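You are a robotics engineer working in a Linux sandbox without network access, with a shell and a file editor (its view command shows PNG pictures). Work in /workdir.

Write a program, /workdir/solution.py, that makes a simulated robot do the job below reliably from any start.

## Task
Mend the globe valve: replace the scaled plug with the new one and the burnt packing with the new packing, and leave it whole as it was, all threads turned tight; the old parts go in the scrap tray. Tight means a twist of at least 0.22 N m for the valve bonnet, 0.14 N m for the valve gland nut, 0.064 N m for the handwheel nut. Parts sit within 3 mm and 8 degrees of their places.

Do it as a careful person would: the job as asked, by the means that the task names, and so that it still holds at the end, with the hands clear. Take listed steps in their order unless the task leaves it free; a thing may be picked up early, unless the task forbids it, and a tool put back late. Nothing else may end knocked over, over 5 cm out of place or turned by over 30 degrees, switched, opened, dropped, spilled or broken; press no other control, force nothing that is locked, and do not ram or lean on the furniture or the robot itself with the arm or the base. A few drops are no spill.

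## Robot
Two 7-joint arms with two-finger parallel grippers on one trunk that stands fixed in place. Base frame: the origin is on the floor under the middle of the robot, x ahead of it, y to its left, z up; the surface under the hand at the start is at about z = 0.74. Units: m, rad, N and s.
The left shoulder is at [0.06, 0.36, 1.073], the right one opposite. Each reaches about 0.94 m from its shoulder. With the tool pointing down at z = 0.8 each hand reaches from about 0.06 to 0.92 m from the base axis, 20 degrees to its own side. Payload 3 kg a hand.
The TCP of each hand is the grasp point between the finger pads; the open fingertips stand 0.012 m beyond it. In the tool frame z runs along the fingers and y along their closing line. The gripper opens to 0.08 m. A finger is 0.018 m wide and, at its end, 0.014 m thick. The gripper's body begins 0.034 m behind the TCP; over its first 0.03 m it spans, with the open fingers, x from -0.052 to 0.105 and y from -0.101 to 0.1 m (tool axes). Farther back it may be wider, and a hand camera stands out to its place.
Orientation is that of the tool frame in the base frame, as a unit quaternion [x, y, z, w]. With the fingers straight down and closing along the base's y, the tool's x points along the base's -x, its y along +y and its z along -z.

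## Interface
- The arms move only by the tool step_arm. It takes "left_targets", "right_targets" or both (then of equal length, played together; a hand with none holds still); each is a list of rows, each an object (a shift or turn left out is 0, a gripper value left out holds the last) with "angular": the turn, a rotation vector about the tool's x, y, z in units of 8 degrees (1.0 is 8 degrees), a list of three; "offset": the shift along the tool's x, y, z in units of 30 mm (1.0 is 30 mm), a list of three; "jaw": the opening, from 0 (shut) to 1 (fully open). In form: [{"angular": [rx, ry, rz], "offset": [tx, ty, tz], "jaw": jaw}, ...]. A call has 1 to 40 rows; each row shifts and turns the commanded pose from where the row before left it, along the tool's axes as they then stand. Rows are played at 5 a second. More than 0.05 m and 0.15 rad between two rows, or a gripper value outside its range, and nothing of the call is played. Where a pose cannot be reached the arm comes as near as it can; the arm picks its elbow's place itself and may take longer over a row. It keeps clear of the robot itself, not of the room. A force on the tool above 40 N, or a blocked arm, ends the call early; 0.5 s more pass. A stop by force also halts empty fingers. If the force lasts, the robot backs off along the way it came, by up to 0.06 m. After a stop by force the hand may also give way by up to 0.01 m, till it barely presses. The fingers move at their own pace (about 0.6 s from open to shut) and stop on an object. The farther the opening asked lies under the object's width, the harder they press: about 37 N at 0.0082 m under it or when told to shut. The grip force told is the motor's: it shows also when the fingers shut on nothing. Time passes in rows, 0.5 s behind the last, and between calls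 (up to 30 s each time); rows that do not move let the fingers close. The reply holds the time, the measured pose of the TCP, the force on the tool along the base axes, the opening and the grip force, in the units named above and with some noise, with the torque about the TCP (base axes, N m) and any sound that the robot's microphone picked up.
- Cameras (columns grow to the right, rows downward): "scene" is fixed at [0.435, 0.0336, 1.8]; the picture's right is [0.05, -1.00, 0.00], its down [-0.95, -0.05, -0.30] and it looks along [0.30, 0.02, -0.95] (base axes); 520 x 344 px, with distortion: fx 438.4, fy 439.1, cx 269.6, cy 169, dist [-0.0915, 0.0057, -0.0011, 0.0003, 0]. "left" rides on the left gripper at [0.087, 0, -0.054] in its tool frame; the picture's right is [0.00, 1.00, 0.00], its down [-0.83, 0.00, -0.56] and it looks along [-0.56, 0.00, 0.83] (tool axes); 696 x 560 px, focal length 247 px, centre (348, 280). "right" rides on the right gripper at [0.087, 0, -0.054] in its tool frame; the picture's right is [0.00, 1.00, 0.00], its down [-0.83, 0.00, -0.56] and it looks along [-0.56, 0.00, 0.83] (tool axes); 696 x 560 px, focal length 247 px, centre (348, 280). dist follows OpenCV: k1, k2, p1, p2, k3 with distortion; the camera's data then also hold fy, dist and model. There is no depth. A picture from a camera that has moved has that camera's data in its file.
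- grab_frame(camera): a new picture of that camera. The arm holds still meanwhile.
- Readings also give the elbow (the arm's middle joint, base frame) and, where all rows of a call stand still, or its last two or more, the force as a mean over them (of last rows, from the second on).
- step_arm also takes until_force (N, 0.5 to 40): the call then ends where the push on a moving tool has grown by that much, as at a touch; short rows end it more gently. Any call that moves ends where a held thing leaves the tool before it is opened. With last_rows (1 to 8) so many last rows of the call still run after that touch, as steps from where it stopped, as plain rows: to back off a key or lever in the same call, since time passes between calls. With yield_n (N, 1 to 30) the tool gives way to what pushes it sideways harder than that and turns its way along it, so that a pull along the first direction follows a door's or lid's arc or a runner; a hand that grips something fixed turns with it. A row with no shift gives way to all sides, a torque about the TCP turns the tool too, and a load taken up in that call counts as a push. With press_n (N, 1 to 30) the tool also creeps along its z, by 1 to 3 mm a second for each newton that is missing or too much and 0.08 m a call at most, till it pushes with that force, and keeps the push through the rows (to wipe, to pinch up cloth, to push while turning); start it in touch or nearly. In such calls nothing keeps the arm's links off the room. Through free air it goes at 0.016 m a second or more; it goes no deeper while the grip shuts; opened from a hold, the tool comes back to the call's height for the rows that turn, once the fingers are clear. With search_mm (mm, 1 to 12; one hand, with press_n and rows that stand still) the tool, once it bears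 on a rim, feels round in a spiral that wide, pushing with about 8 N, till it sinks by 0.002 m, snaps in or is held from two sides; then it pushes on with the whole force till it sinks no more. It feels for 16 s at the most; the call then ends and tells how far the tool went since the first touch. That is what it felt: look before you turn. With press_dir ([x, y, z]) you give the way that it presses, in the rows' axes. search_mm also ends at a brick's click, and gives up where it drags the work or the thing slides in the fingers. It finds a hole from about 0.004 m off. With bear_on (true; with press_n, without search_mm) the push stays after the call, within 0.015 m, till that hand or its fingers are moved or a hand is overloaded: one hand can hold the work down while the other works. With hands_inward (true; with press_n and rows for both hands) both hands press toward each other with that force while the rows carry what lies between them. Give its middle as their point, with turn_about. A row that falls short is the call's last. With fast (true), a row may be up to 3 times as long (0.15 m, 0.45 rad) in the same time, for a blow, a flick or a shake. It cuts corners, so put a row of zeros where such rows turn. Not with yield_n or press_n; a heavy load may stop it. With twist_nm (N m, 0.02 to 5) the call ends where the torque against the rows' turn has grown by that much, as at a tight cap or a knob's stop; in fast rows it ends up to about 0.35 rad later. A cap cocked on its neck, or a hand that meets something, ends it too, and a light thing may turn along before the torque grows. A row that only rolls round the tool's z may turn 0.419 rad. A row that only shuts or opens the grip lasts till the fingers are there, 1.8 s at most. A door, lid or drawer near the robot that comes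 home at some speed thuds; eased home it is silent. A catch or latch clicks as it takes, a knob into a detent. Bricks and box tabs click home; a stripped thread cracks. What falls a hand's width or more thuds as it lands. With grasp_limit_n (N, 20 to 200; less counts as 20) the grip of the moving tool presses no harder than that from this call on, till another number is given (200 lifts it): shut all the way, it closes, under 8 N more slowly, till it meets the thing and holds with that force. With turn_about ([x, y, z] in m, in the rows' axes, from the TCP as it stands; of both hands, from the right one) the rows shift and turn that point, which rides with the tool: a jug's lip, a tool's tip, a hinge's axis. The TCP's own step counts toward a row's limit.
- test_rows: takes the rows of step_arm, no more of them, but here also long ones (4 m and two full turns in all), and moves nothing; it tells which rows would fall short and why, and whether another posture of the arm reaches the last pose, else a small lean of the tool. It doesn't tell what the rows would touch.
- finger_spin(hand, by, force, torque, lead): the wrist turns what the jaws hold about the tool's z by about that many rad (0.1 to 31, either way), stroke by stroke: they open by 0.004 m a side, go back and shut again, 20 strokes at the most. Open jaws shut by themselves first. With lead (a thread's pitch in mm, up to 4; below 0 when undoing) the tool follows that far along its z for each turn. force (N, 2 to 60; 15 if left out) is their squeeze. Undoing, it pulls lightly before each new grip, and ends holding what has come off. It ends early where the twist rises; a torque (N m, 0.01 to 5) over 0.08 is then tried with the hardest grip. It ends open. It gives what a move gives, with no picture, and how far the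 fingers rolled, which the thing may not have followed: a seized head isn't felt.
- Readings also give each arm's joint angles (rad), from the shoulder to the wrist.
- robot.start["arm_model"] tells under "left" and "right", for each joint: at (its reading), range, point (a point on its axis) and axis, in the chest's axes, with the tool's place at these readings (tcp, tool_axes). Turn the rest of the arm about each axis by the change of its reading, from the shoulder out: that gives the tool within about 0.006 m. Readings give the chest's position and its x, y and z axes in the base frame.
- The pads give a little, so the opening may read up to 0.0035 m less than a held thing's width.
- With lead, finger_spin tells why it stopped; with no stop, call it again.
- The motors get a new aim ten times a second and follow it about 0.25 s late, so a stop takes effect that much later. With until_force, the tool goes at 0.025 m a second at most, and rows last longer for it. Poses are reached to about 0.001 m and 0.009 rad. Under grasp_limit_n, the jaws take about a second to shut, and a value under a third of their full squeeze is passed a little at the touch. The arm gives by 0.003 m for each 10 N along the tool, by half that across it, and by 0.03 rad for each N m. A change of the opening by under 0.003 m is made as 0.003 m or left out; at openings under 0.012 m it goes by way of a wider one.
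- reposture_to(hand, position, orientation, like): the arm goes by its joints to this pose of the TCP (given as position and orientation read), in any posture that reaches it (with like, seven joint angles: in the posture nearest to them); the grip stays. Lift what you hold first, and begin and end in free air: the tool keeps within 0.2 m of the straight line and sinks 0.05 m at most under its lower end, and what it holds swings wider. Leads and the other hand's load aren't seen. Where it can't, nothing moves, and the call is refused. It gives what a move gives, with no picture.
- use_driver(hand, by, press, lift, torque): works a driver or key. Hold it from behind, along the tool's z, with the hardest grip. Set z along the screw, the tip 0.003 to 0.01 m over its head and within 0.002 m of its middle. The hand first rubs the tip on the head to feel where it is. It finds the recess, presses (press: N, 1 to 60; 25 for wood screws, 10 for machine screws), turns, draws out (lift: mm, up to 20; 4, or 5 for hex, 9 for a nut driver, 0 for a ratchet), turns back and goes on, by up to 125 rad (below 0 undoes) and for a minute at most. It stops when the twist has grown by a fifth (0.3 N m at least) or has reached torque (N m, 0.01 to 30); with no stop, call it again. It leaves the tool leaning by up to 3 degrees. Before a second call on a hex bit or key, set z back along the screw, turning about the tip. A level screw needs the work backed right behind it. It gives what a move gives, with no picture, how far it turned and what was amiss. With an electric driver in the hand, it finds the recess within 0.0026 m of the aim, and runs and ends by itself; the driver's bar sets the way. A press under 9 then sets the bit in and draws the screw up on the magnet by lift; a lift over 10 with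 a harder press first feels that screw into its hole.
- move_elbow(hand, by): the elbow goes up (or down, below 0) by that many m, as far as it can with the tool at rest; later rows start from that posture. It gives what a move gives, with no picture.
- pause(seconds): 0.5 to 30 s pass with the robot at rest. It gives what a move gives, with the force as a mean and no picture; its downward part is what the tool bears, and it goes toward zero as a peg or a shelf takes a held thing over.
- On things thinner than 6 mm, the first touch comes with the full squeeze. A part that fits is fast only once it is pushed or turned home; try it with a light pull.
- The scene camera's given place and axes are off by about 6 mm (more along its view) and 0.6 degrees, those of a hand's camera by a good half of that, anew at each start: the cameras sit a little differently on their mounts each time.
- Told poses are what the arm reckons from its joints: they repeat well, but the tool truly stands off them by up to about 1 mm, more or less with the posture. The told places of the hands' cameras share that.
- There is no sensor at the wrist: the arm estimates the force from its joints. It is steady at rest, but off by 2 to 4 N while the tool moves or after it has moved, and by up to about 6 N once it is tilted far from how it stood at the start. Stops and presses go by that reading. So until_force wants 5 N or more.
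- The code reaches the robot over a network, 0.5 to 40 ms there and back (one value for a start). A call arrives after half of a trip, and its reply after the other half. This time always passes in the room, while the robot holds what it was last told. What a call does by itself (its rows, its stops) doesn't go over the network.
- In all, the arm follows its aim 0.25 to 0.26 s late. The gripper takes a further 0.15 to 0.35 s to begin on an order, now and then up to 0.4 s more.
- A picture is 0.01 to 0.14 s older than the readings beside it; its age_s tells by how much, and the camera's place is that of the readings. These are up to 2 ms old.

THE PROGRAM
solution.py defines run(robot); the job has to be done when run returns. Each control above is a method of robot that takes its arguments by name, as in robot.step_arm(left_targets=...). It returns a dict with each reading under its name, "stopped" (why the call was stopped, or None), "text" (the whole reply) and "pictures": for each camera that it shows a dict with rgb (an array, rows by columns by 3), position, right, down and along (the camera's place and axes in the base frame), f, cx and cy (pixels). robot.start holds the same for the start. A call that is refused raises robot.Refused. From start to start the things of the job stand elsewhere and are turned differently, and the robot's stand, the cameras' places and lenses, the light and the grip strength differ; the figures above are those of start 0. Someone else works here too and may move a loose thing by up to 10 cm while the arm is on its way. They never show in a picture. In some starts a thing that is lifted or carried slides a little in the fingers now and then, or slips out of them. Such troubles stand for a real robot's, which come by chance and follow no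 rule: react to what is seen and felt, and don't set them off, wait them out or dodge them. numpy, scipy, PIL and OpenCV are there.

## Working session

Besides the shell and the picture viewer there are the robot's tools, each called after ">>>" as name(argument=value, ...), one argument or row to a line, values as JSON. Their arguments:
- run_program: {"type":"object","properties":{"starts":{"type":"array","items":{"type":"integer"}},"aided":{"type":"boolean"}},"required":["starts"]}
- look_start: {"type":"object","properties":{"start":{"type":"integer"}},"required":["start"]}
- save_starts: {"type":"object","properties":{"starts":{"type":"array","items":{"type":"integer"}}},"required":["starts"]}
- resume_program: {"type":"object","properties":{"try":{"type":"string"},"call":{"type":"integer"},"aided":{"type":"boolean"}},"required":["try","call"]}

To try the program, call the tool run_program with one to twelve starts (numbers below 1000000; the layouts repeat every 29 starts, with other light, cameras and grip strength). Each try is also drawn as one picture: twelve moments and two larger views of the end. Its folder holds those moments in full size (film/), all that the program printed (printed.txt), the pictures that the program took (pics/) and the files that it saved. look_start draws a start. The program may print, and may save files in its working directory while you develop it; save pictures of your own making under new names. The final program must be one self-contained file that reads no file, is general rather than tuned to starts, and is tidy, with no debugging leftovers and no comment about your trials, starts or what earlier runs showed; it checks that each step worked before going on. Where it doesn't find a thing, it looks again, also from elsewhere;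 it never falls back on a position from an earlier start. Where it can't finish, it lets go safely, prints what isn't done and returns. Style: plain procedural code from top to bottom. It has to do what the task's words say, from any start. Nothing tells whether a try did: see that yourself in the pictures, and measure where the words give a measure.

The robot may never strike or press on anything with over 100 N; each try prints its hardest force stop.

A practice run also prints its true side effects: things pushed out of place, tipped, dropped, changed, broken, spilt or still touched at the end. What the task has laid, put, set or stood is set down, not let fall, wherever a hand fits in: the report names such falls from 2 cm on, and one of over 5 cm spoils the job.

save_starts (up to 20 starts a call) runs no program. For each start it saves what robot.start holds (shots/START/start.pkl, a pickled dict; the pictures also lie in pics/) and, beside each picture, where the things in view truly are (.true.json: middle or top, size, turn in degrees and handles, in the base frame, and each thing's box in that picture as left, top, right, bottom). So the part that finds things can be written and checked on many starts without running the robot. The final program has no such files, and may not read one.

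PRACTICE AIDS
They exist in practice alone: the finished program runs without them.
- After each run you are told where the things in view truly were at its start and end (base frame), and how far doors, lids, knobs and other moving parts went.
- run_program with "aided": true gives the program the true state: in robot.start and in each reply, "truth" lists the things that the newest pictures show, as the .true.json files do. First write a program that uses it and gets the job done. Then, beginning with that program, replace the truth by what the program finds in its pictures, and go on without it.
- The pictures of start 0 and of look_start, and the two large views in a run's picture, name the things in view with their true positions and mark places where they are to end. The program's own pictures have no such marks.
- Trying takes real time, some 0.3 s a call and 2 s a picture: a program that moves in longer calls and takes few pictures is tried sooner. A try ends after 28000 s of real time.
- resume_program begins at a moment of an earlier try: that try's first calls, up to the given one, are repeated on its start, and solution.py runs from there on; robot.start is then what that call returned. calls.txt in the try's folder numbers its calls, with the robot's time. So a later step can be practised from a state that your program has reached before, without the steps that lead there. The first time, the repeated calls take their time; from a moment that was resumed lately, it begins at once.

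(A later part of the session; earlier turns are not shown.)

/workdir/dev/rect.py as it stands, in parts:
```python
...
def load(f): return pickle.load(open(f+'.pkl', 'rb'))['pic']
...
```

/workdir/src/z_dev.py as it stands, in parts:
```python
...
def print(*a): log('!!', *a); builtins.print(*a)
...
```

```bash
cd /workdir; cat src/f_valve.py src/g_job.py src/z_dev.py; cat dev/build.sh dev/sum.sh
```

```text
# ---------------------------------------------------------------- work on the valve

def on_axis(height):
    return scene['valve'] + UP * height


def valve_hands():
    """The hands that reach the valve with the tool upright, the right one first."""
    hands = [hand for hand in ('right', 'left') if distance(hand, scene['valve']) < REACH - 0.005]
    return hands or [min(SIDE, key=lambda hand: distance(hand, scene['valve']))]


def over_valve(hand, height, yaw=None, opening=None):
    """Brings the hand over the valve and finds the valve's axis afresh."""
    yaw = bearing(hand, scene['valve']) if yaw is None else yaw
    travel(hand, make_pose(on_axis(height), yaw), opening)
    see_valve(hand)


def hold_wheel(hand):
    """Grips the handwheel from the side, so that the spindle cannot turn."""
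    if link['holding'] == hand:
        return
    yaw = scene['valve yaw'] - SIDE[hand] * np.radians(80)
    pose = make_pose(on_axis(0.158) - 0.003 * heading(yaw), yaw, np.radians(84))
    above = shifted(pose, UP * 0.05 - 0.03 * heading(yaw))
    travel(hand, at_height(above, TRAVEL + 0.06), 0.08)
    glide(hand, above)
    see_valve(hand)
    pose[:3] = on_axis(0.158) - 0.003 * heading(yaw)
    glide(hand, shifted(pose, UP * 0.02))
    if feel(hand, pose, force=10, step=0.004):
        raise Setback('something is in the way of the hand that holds the wheel')
    link['holding'] = hand
    if abs(set_jaws(hand, 0) - PARTS['wheel']['jaws']) > 0.004:
        raise Setback('the wheel is not in the fingers')


def release_wheel():
    hand, link['holding'] = link['holding'], None
    if hand:
        set_jaws(hand, 0.08)
        glide(hand, shifted(aim[hand], UP * 0.03 - 0.07 * heading(aim[hand][3])))
        go_home(hand)


def stroke_ends(hand):
    """The smallest and the greatest yaw that the wrist's last joint allows here."""
    now = reading(hand, 'joint angles')[6]
    low, high = link['roll range'][hand]
    return sorted(aim[hand][3] + SIDE[hand] * (angle - now) for angle in (low + 0.3, high - 0.3))


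def roll_poses(hand, start, end, height, climb):
    return [make_pose(on_axis(height + climb * k), start + (end - start) * k) for k in (0, 1)]


def orbit_poses(hand, start, end, height, climb):
    """The tilted hand circles the bonnet's neck, with the spindle between its palm and its camera."""
    poses = []
    for k in np.linspace(0, 1, int(np.ceil(abs(end - start) / 0.26)) + 1):
        toward = start + (end - start) * k
        point = on_axis(height + climb * k) - 0.003 * heading(toward)
        poses.append(make_pose(point, toward - SIDE[hand] * np.pi, np.radians(38), toward))
    return poses


def unscrew(hand, name, poses_for, start, end):
    """Turns a part, stroke by stroke, till it follows a light pull. It ends in the fingers."""
    turns, pitch = THREADS[name]
    height, turned = fitted[name] + PARTS[name]['grip'], 0.0
    shut, wide = jaw_row(0), jaw_row(PARTS[name]['jaws'] + 0.012)
    set_jaws(hand, 0)
    while turned < 2 * turns:
        if abs(reading(hand, 'opening') - PARTS[name]['jaws']) > 0.0035:
            raise Setback(f'the fingers are not on the {name}')
        share = (end - start) / TURN
        climb = pitch * min(share, max(turns - turned, 0))
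        poses = poses_for(hand, start, end, height, climb)
        move(hand, *poses[1:], turn=0.2 if turned == 0 else 0.4, fast=True)
        turned, height = turned + share, height + climb
        fitted[name] = height - PARTS[name]['grip']
        if turned > 0.85 * turns:
            before = tool(hand)[0][2]
            move(hand, shifted(poses[-1], UP * 0.0045), step=0.0023)
            if tool(hand)[0][2] - before > 0.003:
                return
            move(hand, poses[-1])
        move(hand, *poses_for(hand, end, start, height, 0)[1:], turn=0.42, before=[wide], after=[shut], fast=True)
    raise Setback(f'the {name} does not come off its thread')


def descend_on(hand, name, yaw, lowest=0.0):
    """Brings the open fingers down round a part on the valve."""
    height = max(fitted[name] + PARTS[name]['grip'], lowest)
    top = max(z + PARTS[part]['tall'] for part, z in fitted.items())
    over_valve(hand, top + 0.03, yaw, clearing(name))
    glide(hand, make_pose(on_axis(height + 0.012), aim[hand][3]))
    if feel(hand, make_pose(on_axis(height), aim[hand][3]), force=8, step=0.004):
        if aim[hand][2] > on_axis(height)[2] + 0.002:
            raise Setback(f'something is in the way of the fingers at the {name}')


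def draw_off(hand):
    """Lifts the held part straight up till it is clear of the valve."""
    top = max([z + PARTS[name]['tall'] for name, z in fitted.items()] + [0.082])
    hang = 0.025 if held[hand]['name'] == 'spindle' else 0.0
    lift = on_axis(top + 0.006 + hang)[2] - held_foot(hand)[2]
    if feel(hand, shifted(aim[hand], UP * max(lift, 0.005)), force=14, step=0.005):
        name, foot, _ = let_go(hand)
        fitted[name] = foot[2] - scene['valve'][2]
        raise Setback(f'the {name} is caught on the valve')


def unscrew_from_above(hand, name):
    yaw = mid_yaw(hand, scene['valve']) - 2.3
    descend_on(hand, name, yaw)
    start, end = stroke_ends(hand)
    unscrew(hand, name, roll_poses, yaw, end)
    close_on(hand, name, on_axis(fitted[name] + 0.0045), np.eye(3))
    draw_off(hand)


def lift_off(hand, name):
    descend_on(hand, name, None, LOWEST_OVER_SPINDLE if 'spindle' in fitted else 0.0)
    close_on(hand, name, on_axis(fitted[name]), spin(scene['valve yaw'] if name == 'wheel' else 0))
    if name == 'spindle':
        del fitted['bonnet']
    draw_off(hand)


def unscrew_bonnet():
    """Undoes the bonnet and leaves it resting on its thread."""
    hand = valve_hands()[0]
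    height = fitted['bonnet'] + PARTS['bonnet']['grip']
    over_valve(hand, SPINDLE_TIP + 0.03, None, 0.046)
    ahead = bearing(hand, scene['valve'])
    for reach_round in np.radians([100, 90, 80, 70, 60]):
        start, end = sorted([ahead + SIDE[hand] * reach_round, ahead - SIDE[hand] * np.radians(10)])
        poses = orbit_poses(hand, start, end, height, 0)
        behind = shifted(poses[0], -0.04 * heading(start) + UP * 0.01)
        if reachable(hand, at_height(behind, TRAVEL), behind, *poses):
            break
    travel(hand, behind)
    glide(hand, shifted(poses[0], -0.012 * heading(start)))
    if feel(hand, poses[0], force=8, step=0.004):
        raise Setback('something is in the way of the fingers at the bonnet')
    unscrew(hand, 'bonnet', orbit_poses, start, end)
    feel(hand, shifted(aim[hand], -UP * 0.008))
    set_jaws(hand, 0.046)
    glide(hand, shifted(aim[hand], -0.04 * heading(end) + UP * 0.01))
    for name in ('bonnet', 'old packing'):
        fitted[name] = PARTS[name]['seat'] + BONNET_LIFT


def lower_onto(hand, rest, mouth, yaw):
    """Lowers the held part onto the valve till its foot is at the rest height; it stays in the fingers."""
    name = held[hand]['name']
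    travel(hand, carrying_pose(hand, on_axis(mouth + 0.02), yaw))
    see_valve(hand)
    see_held(hand)
    goal = carrying_pose(hand, on_axis(rest - 0.003), yaw)
    if 'spindle' in fitted:
        goal[2] = max(goal[2], on_axis(LOWEST_OVER_SPINDLE)[2])
    glide(hand, carrying_pose(hand, on_axis(mouth + 0.005), yaw))
    for nudge in [0, 1, 2, 3, 4, 5, 6]:
        aside = 0.0012 * heading(yaw + TURN * [0, 0, 3, 1.5, 4.5, 0.7, 3.7][nudge] / 6) * (nudge > 0)
        if nudge:
            move(hand, at_height(shifted(goal, aside), aim[hand][2] + 0.003), step=0.004)
        touched = feel(hand, shifted(goal, aside), step=0.003)
        if not touched or held_foot(hand)[2] < on_axis(rest + 0.003)[2]:
            return
    raise Setback(f'the {name} does not go onto the valve')


def screw_down(hand, name, turns, pitch):
    """Runs the held part down its thread to a little short of its seat."""
    start, end = stroke_ends(hand)[0], aim[hand][3]
    height = tool(hand)[0][2] - scene['valve'][2] - 0.0008
    shut, wide = jaw_row(0), jaw_row(PARTS[name]['jaws'] + 0.012)
    fitted[name] = held_foot(hand)[2] - scene['valve'][2]
    del held[hand]
    left = turns - 0.15
    while True:
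        share = min((end - start) / TURN, left)
        move(hand, roll_poses(hand, end, end - share * TURN, height, -pitch * share)[1], turn=0.4, fast=True)
        left, height = left - share, height - pitch * share
        if left < 0.01:
            break
        move(hand, make_pose(on_axis(height), end), turn=0.42, before=[wide], after=[shut], fast=True)
    move(hand, make_pose(on_axis(height), (start + end) / 2), turn=0.42, before=[wide], fast=True)


def tighten(hand, name, torque):
    """Twists a part on till it stands still under the torque."""
    for _ in range(6):
        reply = call('finger_spin', hand=hand, by=7, force=30, torque=torque, lead=1000 * THREADS[name][1])
        adopt_measured(hand)
        if 'torque asked' in reply['text'] and rolled(reply['text']) < 0.1:
            fitted[name] = PARTS[name]['seat']
            return
    raise Setback(f'the {name} does not get tight')


def rolled(text):
    return abs(float(text.split('fingers rolled')[1].strip(': ').split()[0].strip(',;')))


def square_spindle():
    """Turns the spindle's square in line with the valve by pinching it between the flat pads."""
    hand, yaw = valve_hands()[0], scene['valve yaw']
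    over_valve(hand, SPINDLE_TIP + 0.03, yaw, 0.022)
    glide(hand, make_pose(on_axis(0.1695), yaw))
    for twist in (0.5, -0.5, 0.25):
        if set_jaws(hand, 0) < 0.0083:
            move(hand, make_pose(on_axis(0.1695), yaw), after=[jaw_row(0.022)])
            return
        move(hand, make_pose(on_axis(0.1695), yaw + twist), before=[jaw_row(0.022)])
    raise Setback('the square of the spindle does not line up')


# ---------------------------------------------------------------- the job

def on_valve(name):
    """Whether a part is on the valve; one that has gone astray is looked for first."""
    if loose.get(name, {}).get('lost'):
        search(name)
    return name in fitted


def park(hand):
    set_down(hand, free_spot([hand]))


def remove(name):
    hand = valve_hands()[0]
    if on_valve(name):
        if name == 'nut':
            hold_wheel(OTHER[hand])
        if name in THREADS:
            unscrew_from_above(hand, name)
        else:
            lift_off(hand, name)
        park(hand)
    release_wheel()


def scrap(name, end):
    """Takes an old part off the valve and sets it down in one end of the tray."""
    middle, yaw, _ = scene['tray']
    spot = middle + 0.02 * end * heading(yaw) + UP * 0.004
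    carriers = [hand for hand in ('right', 'left') if distance(hand, spot) < REACH]
    if on_valve(name):
        hand = ([hand for hand in valve_hands() if hand in carriers] + valve_hands())[0]
        lift_off(hand, name)
        if hand not in carriers:
            set_down(hand, free_spot(SIDE))
    if name in loose:
        hand = fetch(name, carriers)
    set_down(hand, spot)


def refit(name, raised, mouth):
    """Puts a part on the valve that needs no turning."""
    if not on_valve(name):
        hand = fetch(name, valve_hands())
        yaw = bearing(hand, scene['valve'])
        if name == 'wheel':
            spokes = DOWN @ held[hand]['axes'][:, 0]
            yaw += wrap(scene['valve yaw'] - np.arctan2(spokes[1], spokes[0]) - yaw, np.pi / 2)
        lower_onto(hand, PARTS[name]['seat'] + raised, mouth, yaw)
        let_go(hand)
        fitted[name] = PARTS[name]['seat'] + raised
    if name == 'spindle':
        fitted['bonnet'] = PARTS['bonnet']['seat'] + BONNET_LIFT


def screw_on(name, raised, turns, torque):
    hand = valve_hands()[0]
    if name == 'nut':
        hold_wheel(OTHER[hand])
    fetch(name, [hand])
    lower_onto(hand, PARTS[name]['seat'] + raised, SPINDLE_TIP, mid_yaw(hand, scene['valve']) + 2.3)
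    screw_down(hand, name, turns, THREADS[name][1])
    tighten(hand, name, torque)
    for part in fitted:
        fitted[part] = PARTS[part]['seat']
    rise(hand)


def persist(task, step, *arguments):
    """Carries out one step of the job, and begins it again after a setback."""
    for _ in range(4):
        try:
            return step(*arguments)
        except Setback as setback:
            print(f'Setback while trying to {task}: {setback}')
            make_safe()
    raise Setback(f'could not {task}')


def mend():
    persist('find the valve and its spares', survey)
    persist('take off the handwheel nut', remove, 'nut')
    persist('take off the handwheel', remove, 'wheel')
    persist('take off the gland nut', remove, 'gland')
    persist('take off the gland follower', remove, 'follower')
    persist('undo the bonnet', unscrew_bonnet)
    persist('scrap the burnt packing', scrap, 'old packing', 1)
    persist('lift out the bonnet and the spindle', remove, 'spindle')
    persist('scrap the scaled plug', scrap, 'old plug', -1)
    persist('fit the new plug', refit, 'new plug', 0, 0.082)
    persist('fit the spindle and the bonnet', refit, 'spindle', 0, 0.118)
    persist('fit the new packing', refit, 'new packing', BONNET_LIFT, SPINDLE_TIP)
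    persist('fit the gland follower', refit, 'follower', BONNET_LIFT, SPINDLE_TIP)
    persist('tighten the gland nut and the bonnet', screw_on, 'gland', 0.0113, 7, 0.33)
    persist('line up the spindle', square_spindle)
    persist('fit the handwheel', refit, 'wheel', 0, SPINDLE_TIP)
    persist('tighten the handwheel nut', screw_on, 'nut', 0.006, 6, 0.13)


def run(robot):
    start = robot.start
    chest, chest_axes = np.array(start['chest position']), np.array(start['chest axes'])
    link.update(robot=robot, readings=start, home=set(), holding=None)
    link['shoulder'] = {hand: chest + start['arm_model'][hand]['point'][0] @ chest_axes for hand in SIDE}
    link['roll range'] = {hand: start['arm_model'][hand]['range'][6] for hand in SIDE}
    for hand in SIDE:
        aim[hand] = np.zeros(6)
        adopt_measured(hand)
    fitted.update({name: part['seat'] for name, part in PARTS.items() if 'new' not in name})
    try:
        mend()
        go_home(valve_hands()[0])
        release_wheel()
    except Setback as setback:
        print(f'Not done: {setback}')


# ---- development hooks
import builtins, pickle, time, json, os, traceback, functools
from PIL import Image
np.set_printoptions(precision=4, suppress=True, linewidth=220)
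LOG = open('log.txt', 'a')
def log(*a): builtins.print(*a, file=LOG, flush=True)
def print(*a): log('!!', *a); builtins.print(*a)
KNOWN, TAG, COUNT, DEPTH = {}, [''], [0], [0]
CFG = json.load(open('/workdir/dev/cfg.json'))
NOISE = CFG.get('noise', 0); RNG = np.random.default_rng(1)
_call = call
def call(control, **a):
    if COUNT[0] == 0:
        for t in link['robot'].start.get('truth', []): KNOWN[t['name']] = t
    r = _call(control, **a); COUNT[0] += 1
    for t in r.get('truth', []): KNOWN[t['name']] = t
    ind = ' ' * DEPTH[0]
    if control == 'test_rows':
        if 'fall short' in r['text']: log(ind, f'#{COUNT[0]} test', r['text'][:150])
        return r
    h = a.get('hand') or a.get('camera') or ('left' if 'left_targets' in a else 'right')
    if control == 'grab_frame':
        pic = r['pictures'][h]; n = f'p{COUNT[0]:04d}'
        cv2.imwrite(n + '.png', pic['rgb'][..., ::-1])
        st = {k: v for k, v in link['readings'].items() if k not in ('pictures', 'text', 'arm_model', 'truth')}
        pickle.dump(dict(pic={k: v for k, v in pic.items() if k != 'rgb'}, state=st, hand=h, tag=TAG[0], known=dict(KNOWN), held=held, loose=loose, fitted=fitted,
                         scene={k: v for k, v in scene.items() if k != 'bare'}), open(n + '.pkl', 'wb'))
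        log(ind, f'#{COUNT[0]} pic {h} {TAG[0]}')
        return r
    p, R = tool(h)
    o = {k: v for k, v in a.items() if 'targets' not in k and k not in ('hand', 'fast')}
    rows = a.get(h + '_targets', [])
    log(ind, f"#{COUNT[0]} [{r['time']:.0f}] {h[0]} {control[:4]} n={len(rows)} {o or ''} p={p} yaw={np.degrees(aim[h][3]):.0f} t={np.degrees(np.hypot(*aim[h][4:])):.0f} d={((p-aim[h][:3])*1000).round(1)} F={r[h+'_contact_force']} Mz={r[h+'_moment'][2]} w={r[h+'_opening']} q7={r[h+'_joint angles'][6]}")
    for l in r['text'].split('\n'):
        if not l.startswith(('time', 'left_', 'right_', 'chest', 'left joints', 'right joints', 'stops so far')): log(ind, '     |', l.replace("the force on the tool changed by as much as was asked; the commanded pose now lies on the row's line, as far along as the tool got", 'touch'))
    return r
def traced(f):
    @functools.wraps(f)
    def g(*a, **k):
        log(' ' * DEPTH[0] + '>', f.__name__, *[x for x in a if isinstance(x, (str, float, int, list))], f"t={link['readings']['time']:.0f}")
        DEPTH[0] += 1
        try: return f(*a, **k)
        except Setback as e: log(' ' * DEPTH[0] + '< Setback', f.__name__, e); raise
        finally: DEPTH[0] -= 1
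    return g
for _n in 'survey hold_wheel release_wheel unscrew unscrew_bonnet unscrew_from_above lift_off draw_off set_down fetch pick_up lower_onto screw_down tighten square_spindle search make_safe stand_up'.split():
    if _n in globals(): globals()[_n] = traced(globals()[_n])
_persist = persist
STEP = [0]
def persist(task, step, *a):
    STEP[0] += 1
    res = CFG.get('resume')
    if res:
        k = CFG['step']
        if STEP[0] < k: return
        if STEP[0] == k:
            st = pickle.load(open(f'/workdir/runs/{res}/state{k}.pkl', 'rb'))
            for n in ('aim', 'command', 'held', 'loose', 'fitted', 'scene', 'KNOWN'): globals()[n].clear(); globals()[n].update(st[n])
            link.update(st['link']); COUNT[0] = st['count']
    if STEP[0] > CFG.get('last', 99): return
    st = {n: globals()[n] for n in ('aim', 'command', 'held', 'loose', 'fitted', 'scene', 'KNOWN')}
    st.update(link={k: v for k, v in link.items() if k not in ('robot', 'readings')}, count=COUNT[0])
    pickle.dump(st, open(f'state{STEP[0]}.pkl', 'wb'))
    log(f"=== step {STEP[0]} {task} call={COUNT[0]} t={link['readings']['time']:.0f}")
    return _persist(task, step, *a)
_run = run
def run(robot):
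    if 'arm_model' not in robot.start:
        s0 = pickle.load(open('/workdir/shots/0/start.pkl', 'rb'))
        robot.start['arm_model'] = s0['arm_model']
    try: _run(robot)
    except Exception: log(traceback.format_exc()); builtins.print(traceback.format_exc()[-150:])
    try:
        TAG[0] = 'end'; h = valve_hands()[0]
        if not held and not link['holding']:
            travel(h, make_pose(scene['valve'] + [-0.12, -0.08, 0.27], 0.0)); call('grab_frame', camera=h)
    except Exception: log(traceback.format_exc())
    for n, t in KNOWN.items():
        if 'centre' in t: log('END', n, t['centre'], t['yaw'], t['tilt'])
cd /workdir/src
case "$1" in
truth) cat a_head.py b_motion.py c_room.py d_truth.py e_handle.py f_valve.py g_job.py z_dev.py > ../solution.py;;
dev) cat a_head.py b_motion.py c_room.py d_see.py d_find.py e_handle.py f_valve.py g_job.py z_dev.py > ../solution.py;;
final) cat a_head.py b_motion.py c_room.py d_see.py d_find.py e_handle.py f_valve.py g_job.py > ../solution.py;;
esac
python -m pyflakes ../solution.py 2>/dev/null | head; python -c "import ast;ast.parse(open('../solution.py').read())"
cd /workdir; date; for d in runs/$1_*; do echo == $d $(grep "=== step" $d/log.txt | sed 's/=== step \([0-9]*\).* t=/\1:/' | tr '\n' ' '); grep -n "!!\|Error\|@@" $d/log.txt | head -${2:-12} | cut -c1-200; done
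```

```bash
cd /workdir; cat dev/mont.py; cat dev/rect.py; ls runs/030_start1 | head -100 | tr '\n' ' '; python - <<'E'
import pickle,glob
for f in sorted(glob.glob('runs/030_start1/p*.pkl')):
    d=pickle.load(open(f,'rb')); print(f[-9:-4], d['hand'][0], d['tag'], [v['name'] for v in d['held'].values()], end=' | ')
print(); print(d['pic']); print(d['known']['new plug'] if 'new plug' in d['known'] else d['known'].keys())
for k,v in d['known'].items(): print(k, v)
E
```

```text
import sys
from PIL import Image, ImageDraw
# usage: mont.py dir cols scale name[:x0,y0,x1,y1] ...   (pictures are turned by 180 degrees unless the name ends in !)
d=sys.argv[1]; cols=int(sys.argv[2]); sc=float(sys.argv[3])
ims=[]
for a in sys.argv[4:]:
    n,*c=a.split(':')
    rot=not n.endswith('!'); n=n.rstrip('!')
    im=Image.open(f'{d}/{n}.png').convert('RGB')
    if rot: im=im.rotate(180)
    if c: im=im.crop(tuple(map(int,c[0].split(','))))
    im=im.resize((int(im.width*sc),int(im.height*sc)),Image.LANCZOS)
    ImageDraw.Draw(im).text((3,3),n,fill=(255,255,0))
    ims.append(im)
w=max(i.width for i in ims); h=max(i.height for i in ims)
W=Image.new('RGB',(w*cols,h*((len(ims)+cols-1)//cols)))
for i,im in enumerate(ims): W.paste(im,(w*(i%cols),h*(i//cols)))
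W.save('/workdir/pics/m.png')
import sys, pickle, numpy as np, cv2
def project(c, P):
    d = np.asarray(P, float) - c['position']
    z = d@c['along']
    return np.stack([c['cx']+c['f']*(d@c['right'])/z, c['cy']+c['f']*(d@c['down'])/z], -1)
def side(c, V, z0, z1, w, sc=6):
    """picture on the upright plane through V that faces the camera; sc px per mm"""
    n = np.array([V[0]-c['position'][0], V[1]-c['position'][1], 0]); n /= np.linalg.norm(n)
    u = np.array([n[1], -n[0], 0])
    s = np.arange(-w, w, 0.001/sc); z = np.arange(z1, z0, -0.001/sc)
    P = np.array([V[0], V[1], 0]) + s[None, :, None]*u + z[:, None, None]*np.array([0, 0, 1])
    uv = project(c, P).astype(np.float32)
    im = cv2.remap(c['rgb'], uv[..., 0]-0.5, uv[..., 1]-0.5, cv2.INTER_CUBIC)
    for zz in range(int(np.ceil(z0*1000)), int(z1*1000)+1):
        r = int(round((z1*1000-zz)*sc))
        cv2.line(im, (0, r), (14 if zz % 5 == 0 else 6, r), (0, 255, 0), 1)
        if zz % 10 == 0:
            cv2.putText(im, str(zz), (16, r+4), 0, 0.4, (0, 255, 0)); im[max(0, min(r, im.shape[0]-1)), ::6] = (0, 255, 0)
    for ss in range(-int(w*100)*10, int(w*1000)+1, 10):
        k = int(round((ss+w*1000)*sc))
        if 0 <= k < im.shape[1]: im[::6, k] = (0, 255, 255); cv2.putText(im, str(ss), (k-8, 12), 0, 0.4, (0, 255, 255))
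    return im
def top(c, V, z, w, sc=6):
    s = np.arange(w, -w, -0.001/sc)
    P = np.array([V[0], V[1], z]) + s[:, None, None]*np.array([1, 0, 0]) + s[None, :, None]*np.array([0, 1, 0])
    uv = project(c, P).astype(np.float32)
    im = cv2.remap(c['rgb'], uv[..., 0]-0.5, uv[..., 1]-0.5, cv2.INTER_CUBIC)
    for ss in range(-int(w*100)*10, int(w*1000)+1, 10):
        k = int(round((ss+w*1000)*sc))
        if 0 <= k < im.shape[1]: im[::6, k] = (0, 255, 255); im[k, ::6] = (0, 255, 255)
    return im
def load(f): return pickle.load(open(f+'.pkl', 'rb'))['pic']
def save(ims, f='/workdir/pics/m.png'):
    h = max(i.shape[0] for i in ims)
    cv2.imwrite(f, np.hstack([np.pad(i, ((0, h-i.shape[0]), (0, 4), (0, 0))) for i in ims])[..., ::-1])
calls.txt film film.png log.txt p0002.pkl p0002.png p0004.pkl p0004.png p0008.pkl p0008.png p0010.pkl p0010.png p0012.pkl p0012.png p0016.pkl p0016.png p0018.pkl p0018.png p0023.pkl p0023.png p0029.pkl p0029.png p0060.pkl p0060.png p0069.pkl p0069.png p0081.pkl p0081.png p0085.pkl p0085.png p0109.pkl p0109.png p0113.pkl p0113.png p0125.pkl p0125.png p0129.pkl p0129.png p0174.pkl p0174.png p0186.pkl p0186.png p0190.pkl p0190.png p0202.pkl p0202.png p0206.pkl p0206.png p0218.pkl p0218.png p0223.pkl p0223.png p0231.pkl p0231.png p0239.pkl p0239.png p0247.pkl p0247.png p0257.pkl p0257.png p0266.pkl p0266.png p0276.pkl p0276.png p0285.pkl p0285.png p0293.pkl p0293.png p0301.pkl p0301.png p0329.pkl p0329.png p0337.pkl p0337.png p0346.pkl p0346.png p0355.pkl p0355.png p0365.pkl p0365.png p0374.pkl p0374.png p0402.pkl p0402.png p0410.pkl p0410.png pics printed.txt solution.py state1.pkl state10.pkl state11.pkl state12.pkl state13.pkl state14.pkl state15.pkl state16.pkl state17.pkl state2.pkl state3.pkl p0002 l survey [] | p0004 r survey [] | p0008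 l survey [] | p0010 l survey [] | p0012 l survey [] | p0016 r survey [] | p0018 r survey [] | p0023 l valve [] | p0029 r valve [] | p0060 r loose nut [] | p0069 r valve [] | p0081 r loose wheel [] | p0085 r valve [] | p0109 r loose gland [] | p0113 r valve [] | p0125 r loose follower [] | p0129 r valve [] | p0174 r valve [] | p0186 r loose old packing [] | p0190 r valve [] | p0202 r loose spindle [] | p0206 r valve [] | p0218 r loose old plug [] | p0223 r loose new plug [] | p0231 r valve ['new plug'] | p0239 r loose spindle [] | p0247 r valve ['spindle'] | p0257 l loose new packing [] | p0266 l valve ['new packing'] | p0276 r loose follower [] | p0285 r valve ['follower'] | p0293 r loose gland [] | p0301 r valve ['gland'] | p0329 r valve [] | p0337 r loose wheel [] | p0346 r valve ['wheel'] | p0355 l valve [] | p0365 r loose nut [] | p0374 r valve ['nut'] | p0402 r loose nut [] | p0410 r valve ['nut'] | 
{'position': array([0.7103, 0.0201, 1.0022]), 'right': array([ 0.46  , -0.8879, -0.0058]), 'down': array([-0.7343, -0.3841,  0.5598]), 'along': array([-0.4993, -0.2533, -0.8286]), 'f': 247.2, 'cx': 348.0, 'cy': 280.0, 'age_s': 0.044}
{'name': 'new plug', 'centre': [0.633, -0.02, 0.836], 'size': [0.021, 0.021, 0.05], 'yaw': 166.0, 'tilt': 0, 'foot_top_z': [0.811, 0.861]}
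new plug {'name': 'new plug', 'centre': [0.633, -0.02, 0.836], 'size': [0.021, 0.021, 0.05], 'yaw': 166.0, 'tilt': 0, 'foot_top_z': [0.811, 0.861]}
new packing {'name': 'new packing', 'centre': [0.634, -0.021, 0.889], 'size': [0.017, 0.017, 0.011], 'yaw': 151.0, 'tilt': 0, 'foot_top_z': [0.883, 0.894]}
red handwheel {'name': 'red handwheel', 'centre': [0.423, 0.399, 1.1], 'size': [0.054, 0.054, 0.01], 'yaw': -71.0, 'tilt': 87, 'foot_top_z': [1.068, 1.132]}
wheel washer {'name': 'wheel washer', 'centre': [0.659, 0.115, 0.742], 'size': [0.025, 0.025, 0.004], 'yaw': 122.0, 'tilt': 0, 'foot_top_z': [0.74, 0.744]}
valve bonnet {'name': 'valve bonnet', 'centre': [0.634, -0.02, 0.859], 'size': [0.041, 0.041, 0.048], 'yaw': 151.0, 'tilt': 0, 'foot_top_z': [0.835, 0.883]}
valve gland nut {'name': 'valve gland nut', 'centre': [0.634, -0.021, 0.891], 'size': [0.029, 0.029, 0.032], 'yaw': 54.0, 'tilt': 0, 'foot_top_z': [0.875, 0.907]}
handwheel nut {'name': 'handwheel nut', 'centre': [0.634, -0.021, 0.945], 'size': [0.017, 0.017, 0.013], 'yaw': 6.0, 'tilt': 0, 'foot_top_z': [0.939, 0.952]}
globe scrap {'name': 'globe scrap', 'top': [0.661, -0.273, 0.744], 'size': [0.114, 0.094], 'yaw': -114.0}
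scrap tray {'name': 'scrap tray', 'centre': [0.661, -0.273, 0.751], 'size': [0.12, 0.1, 0.022], 'yaw': -114.0, 'tilt': 0, 'foot_top_z': [0.74, 0.762]}
valve spares board {'name': 'valve spares board', 'centre': [0.622, 0.217, 0.75], 'size': [0.17, 0.2, 0.021], 'yaw': -85.0, 'tilt': 0, 'foot_top_z': [0.74, 0.761]}
globe valve body {'name': 'globe valve body', 'centre': [0.634, -0.02, 0.804], 'size': [0.14, 0.09, 0.082], 'yaw': 62.0, 'tilt': 0, 'foot_top_z': [0.762, 0.846]}
valve spindle {'name': 'valve spindle', 'centre': [0.634, -0.021, 0.895], 'size': [0.018, 0.018, 0.092], 'yaw': -170.0, 'tilt': 0, 'foot_top_z': [0.849, 0.941]}
globe valve leaflet {'name': 'globe valve leaflet', 'centre': [0.886, -0.049, 0.873], 'size': [0.42, 0.193, 0.265], 'yaw': -84.0, 'tilt': 0, 'foot_top_z': [0.74, 1.005]}
gland follower {'name': 'gland follower', 'centre': [0.634, -0.02, 0.876], 'size': [0.017, 0.017, 0.009], 'yaw': -87.0, 'tilt': 0, 'foot_top_z': [0.871, 0.88]}
burnt packing {'name': 'burnt packing', 'centre': [0.654, -0.292, 0.749], 'size': [0.017, 0.017, 0.011], 'yaw': -43.0, 'tilt': 0, 'foot_top_z': [0.744, 0.755]}
scaled plug {'name': 'scaled plug', 'centre': [0.669, -0.255, 0.769], 'size': [0.021, 0.021, 0.05], 'yaw': -111.0, 'tilt': 0, 'foot_top_z': [0.744, 0.794]}
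```

View /workdir/start0/pics/000_scene.png

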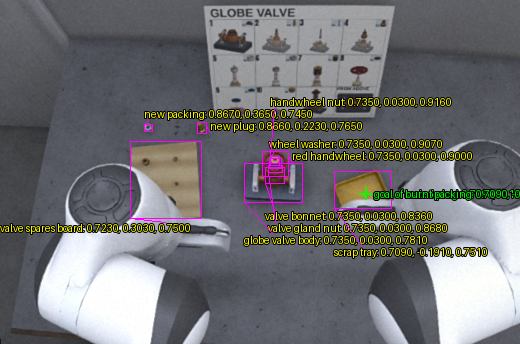

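```bash
cd /workdir; python dev/mont.py runs/030_start1 3 0.85 p0002 p0004 p0008 p0010 p0012 p0016; cp pics/m.png pics/m1.png; python dev/mont.py runs/030_start1 4 1.2 p0029:200,60,500,400 p0069:200,60,500,400 p0085:200,60,500,400 p0113:200,60,500,400 p0129:200,60,500,400 p0174:200,60,500,400 p0190:200,60,500,400 p0206:200,60,500,400 p0231:200,60,500,400 p0247:200,60,500,400 p0266:200,60,500,400 p0285:200,60,500,400; cp pics/m.png pics/m2.png
```

```text
(no output)
```

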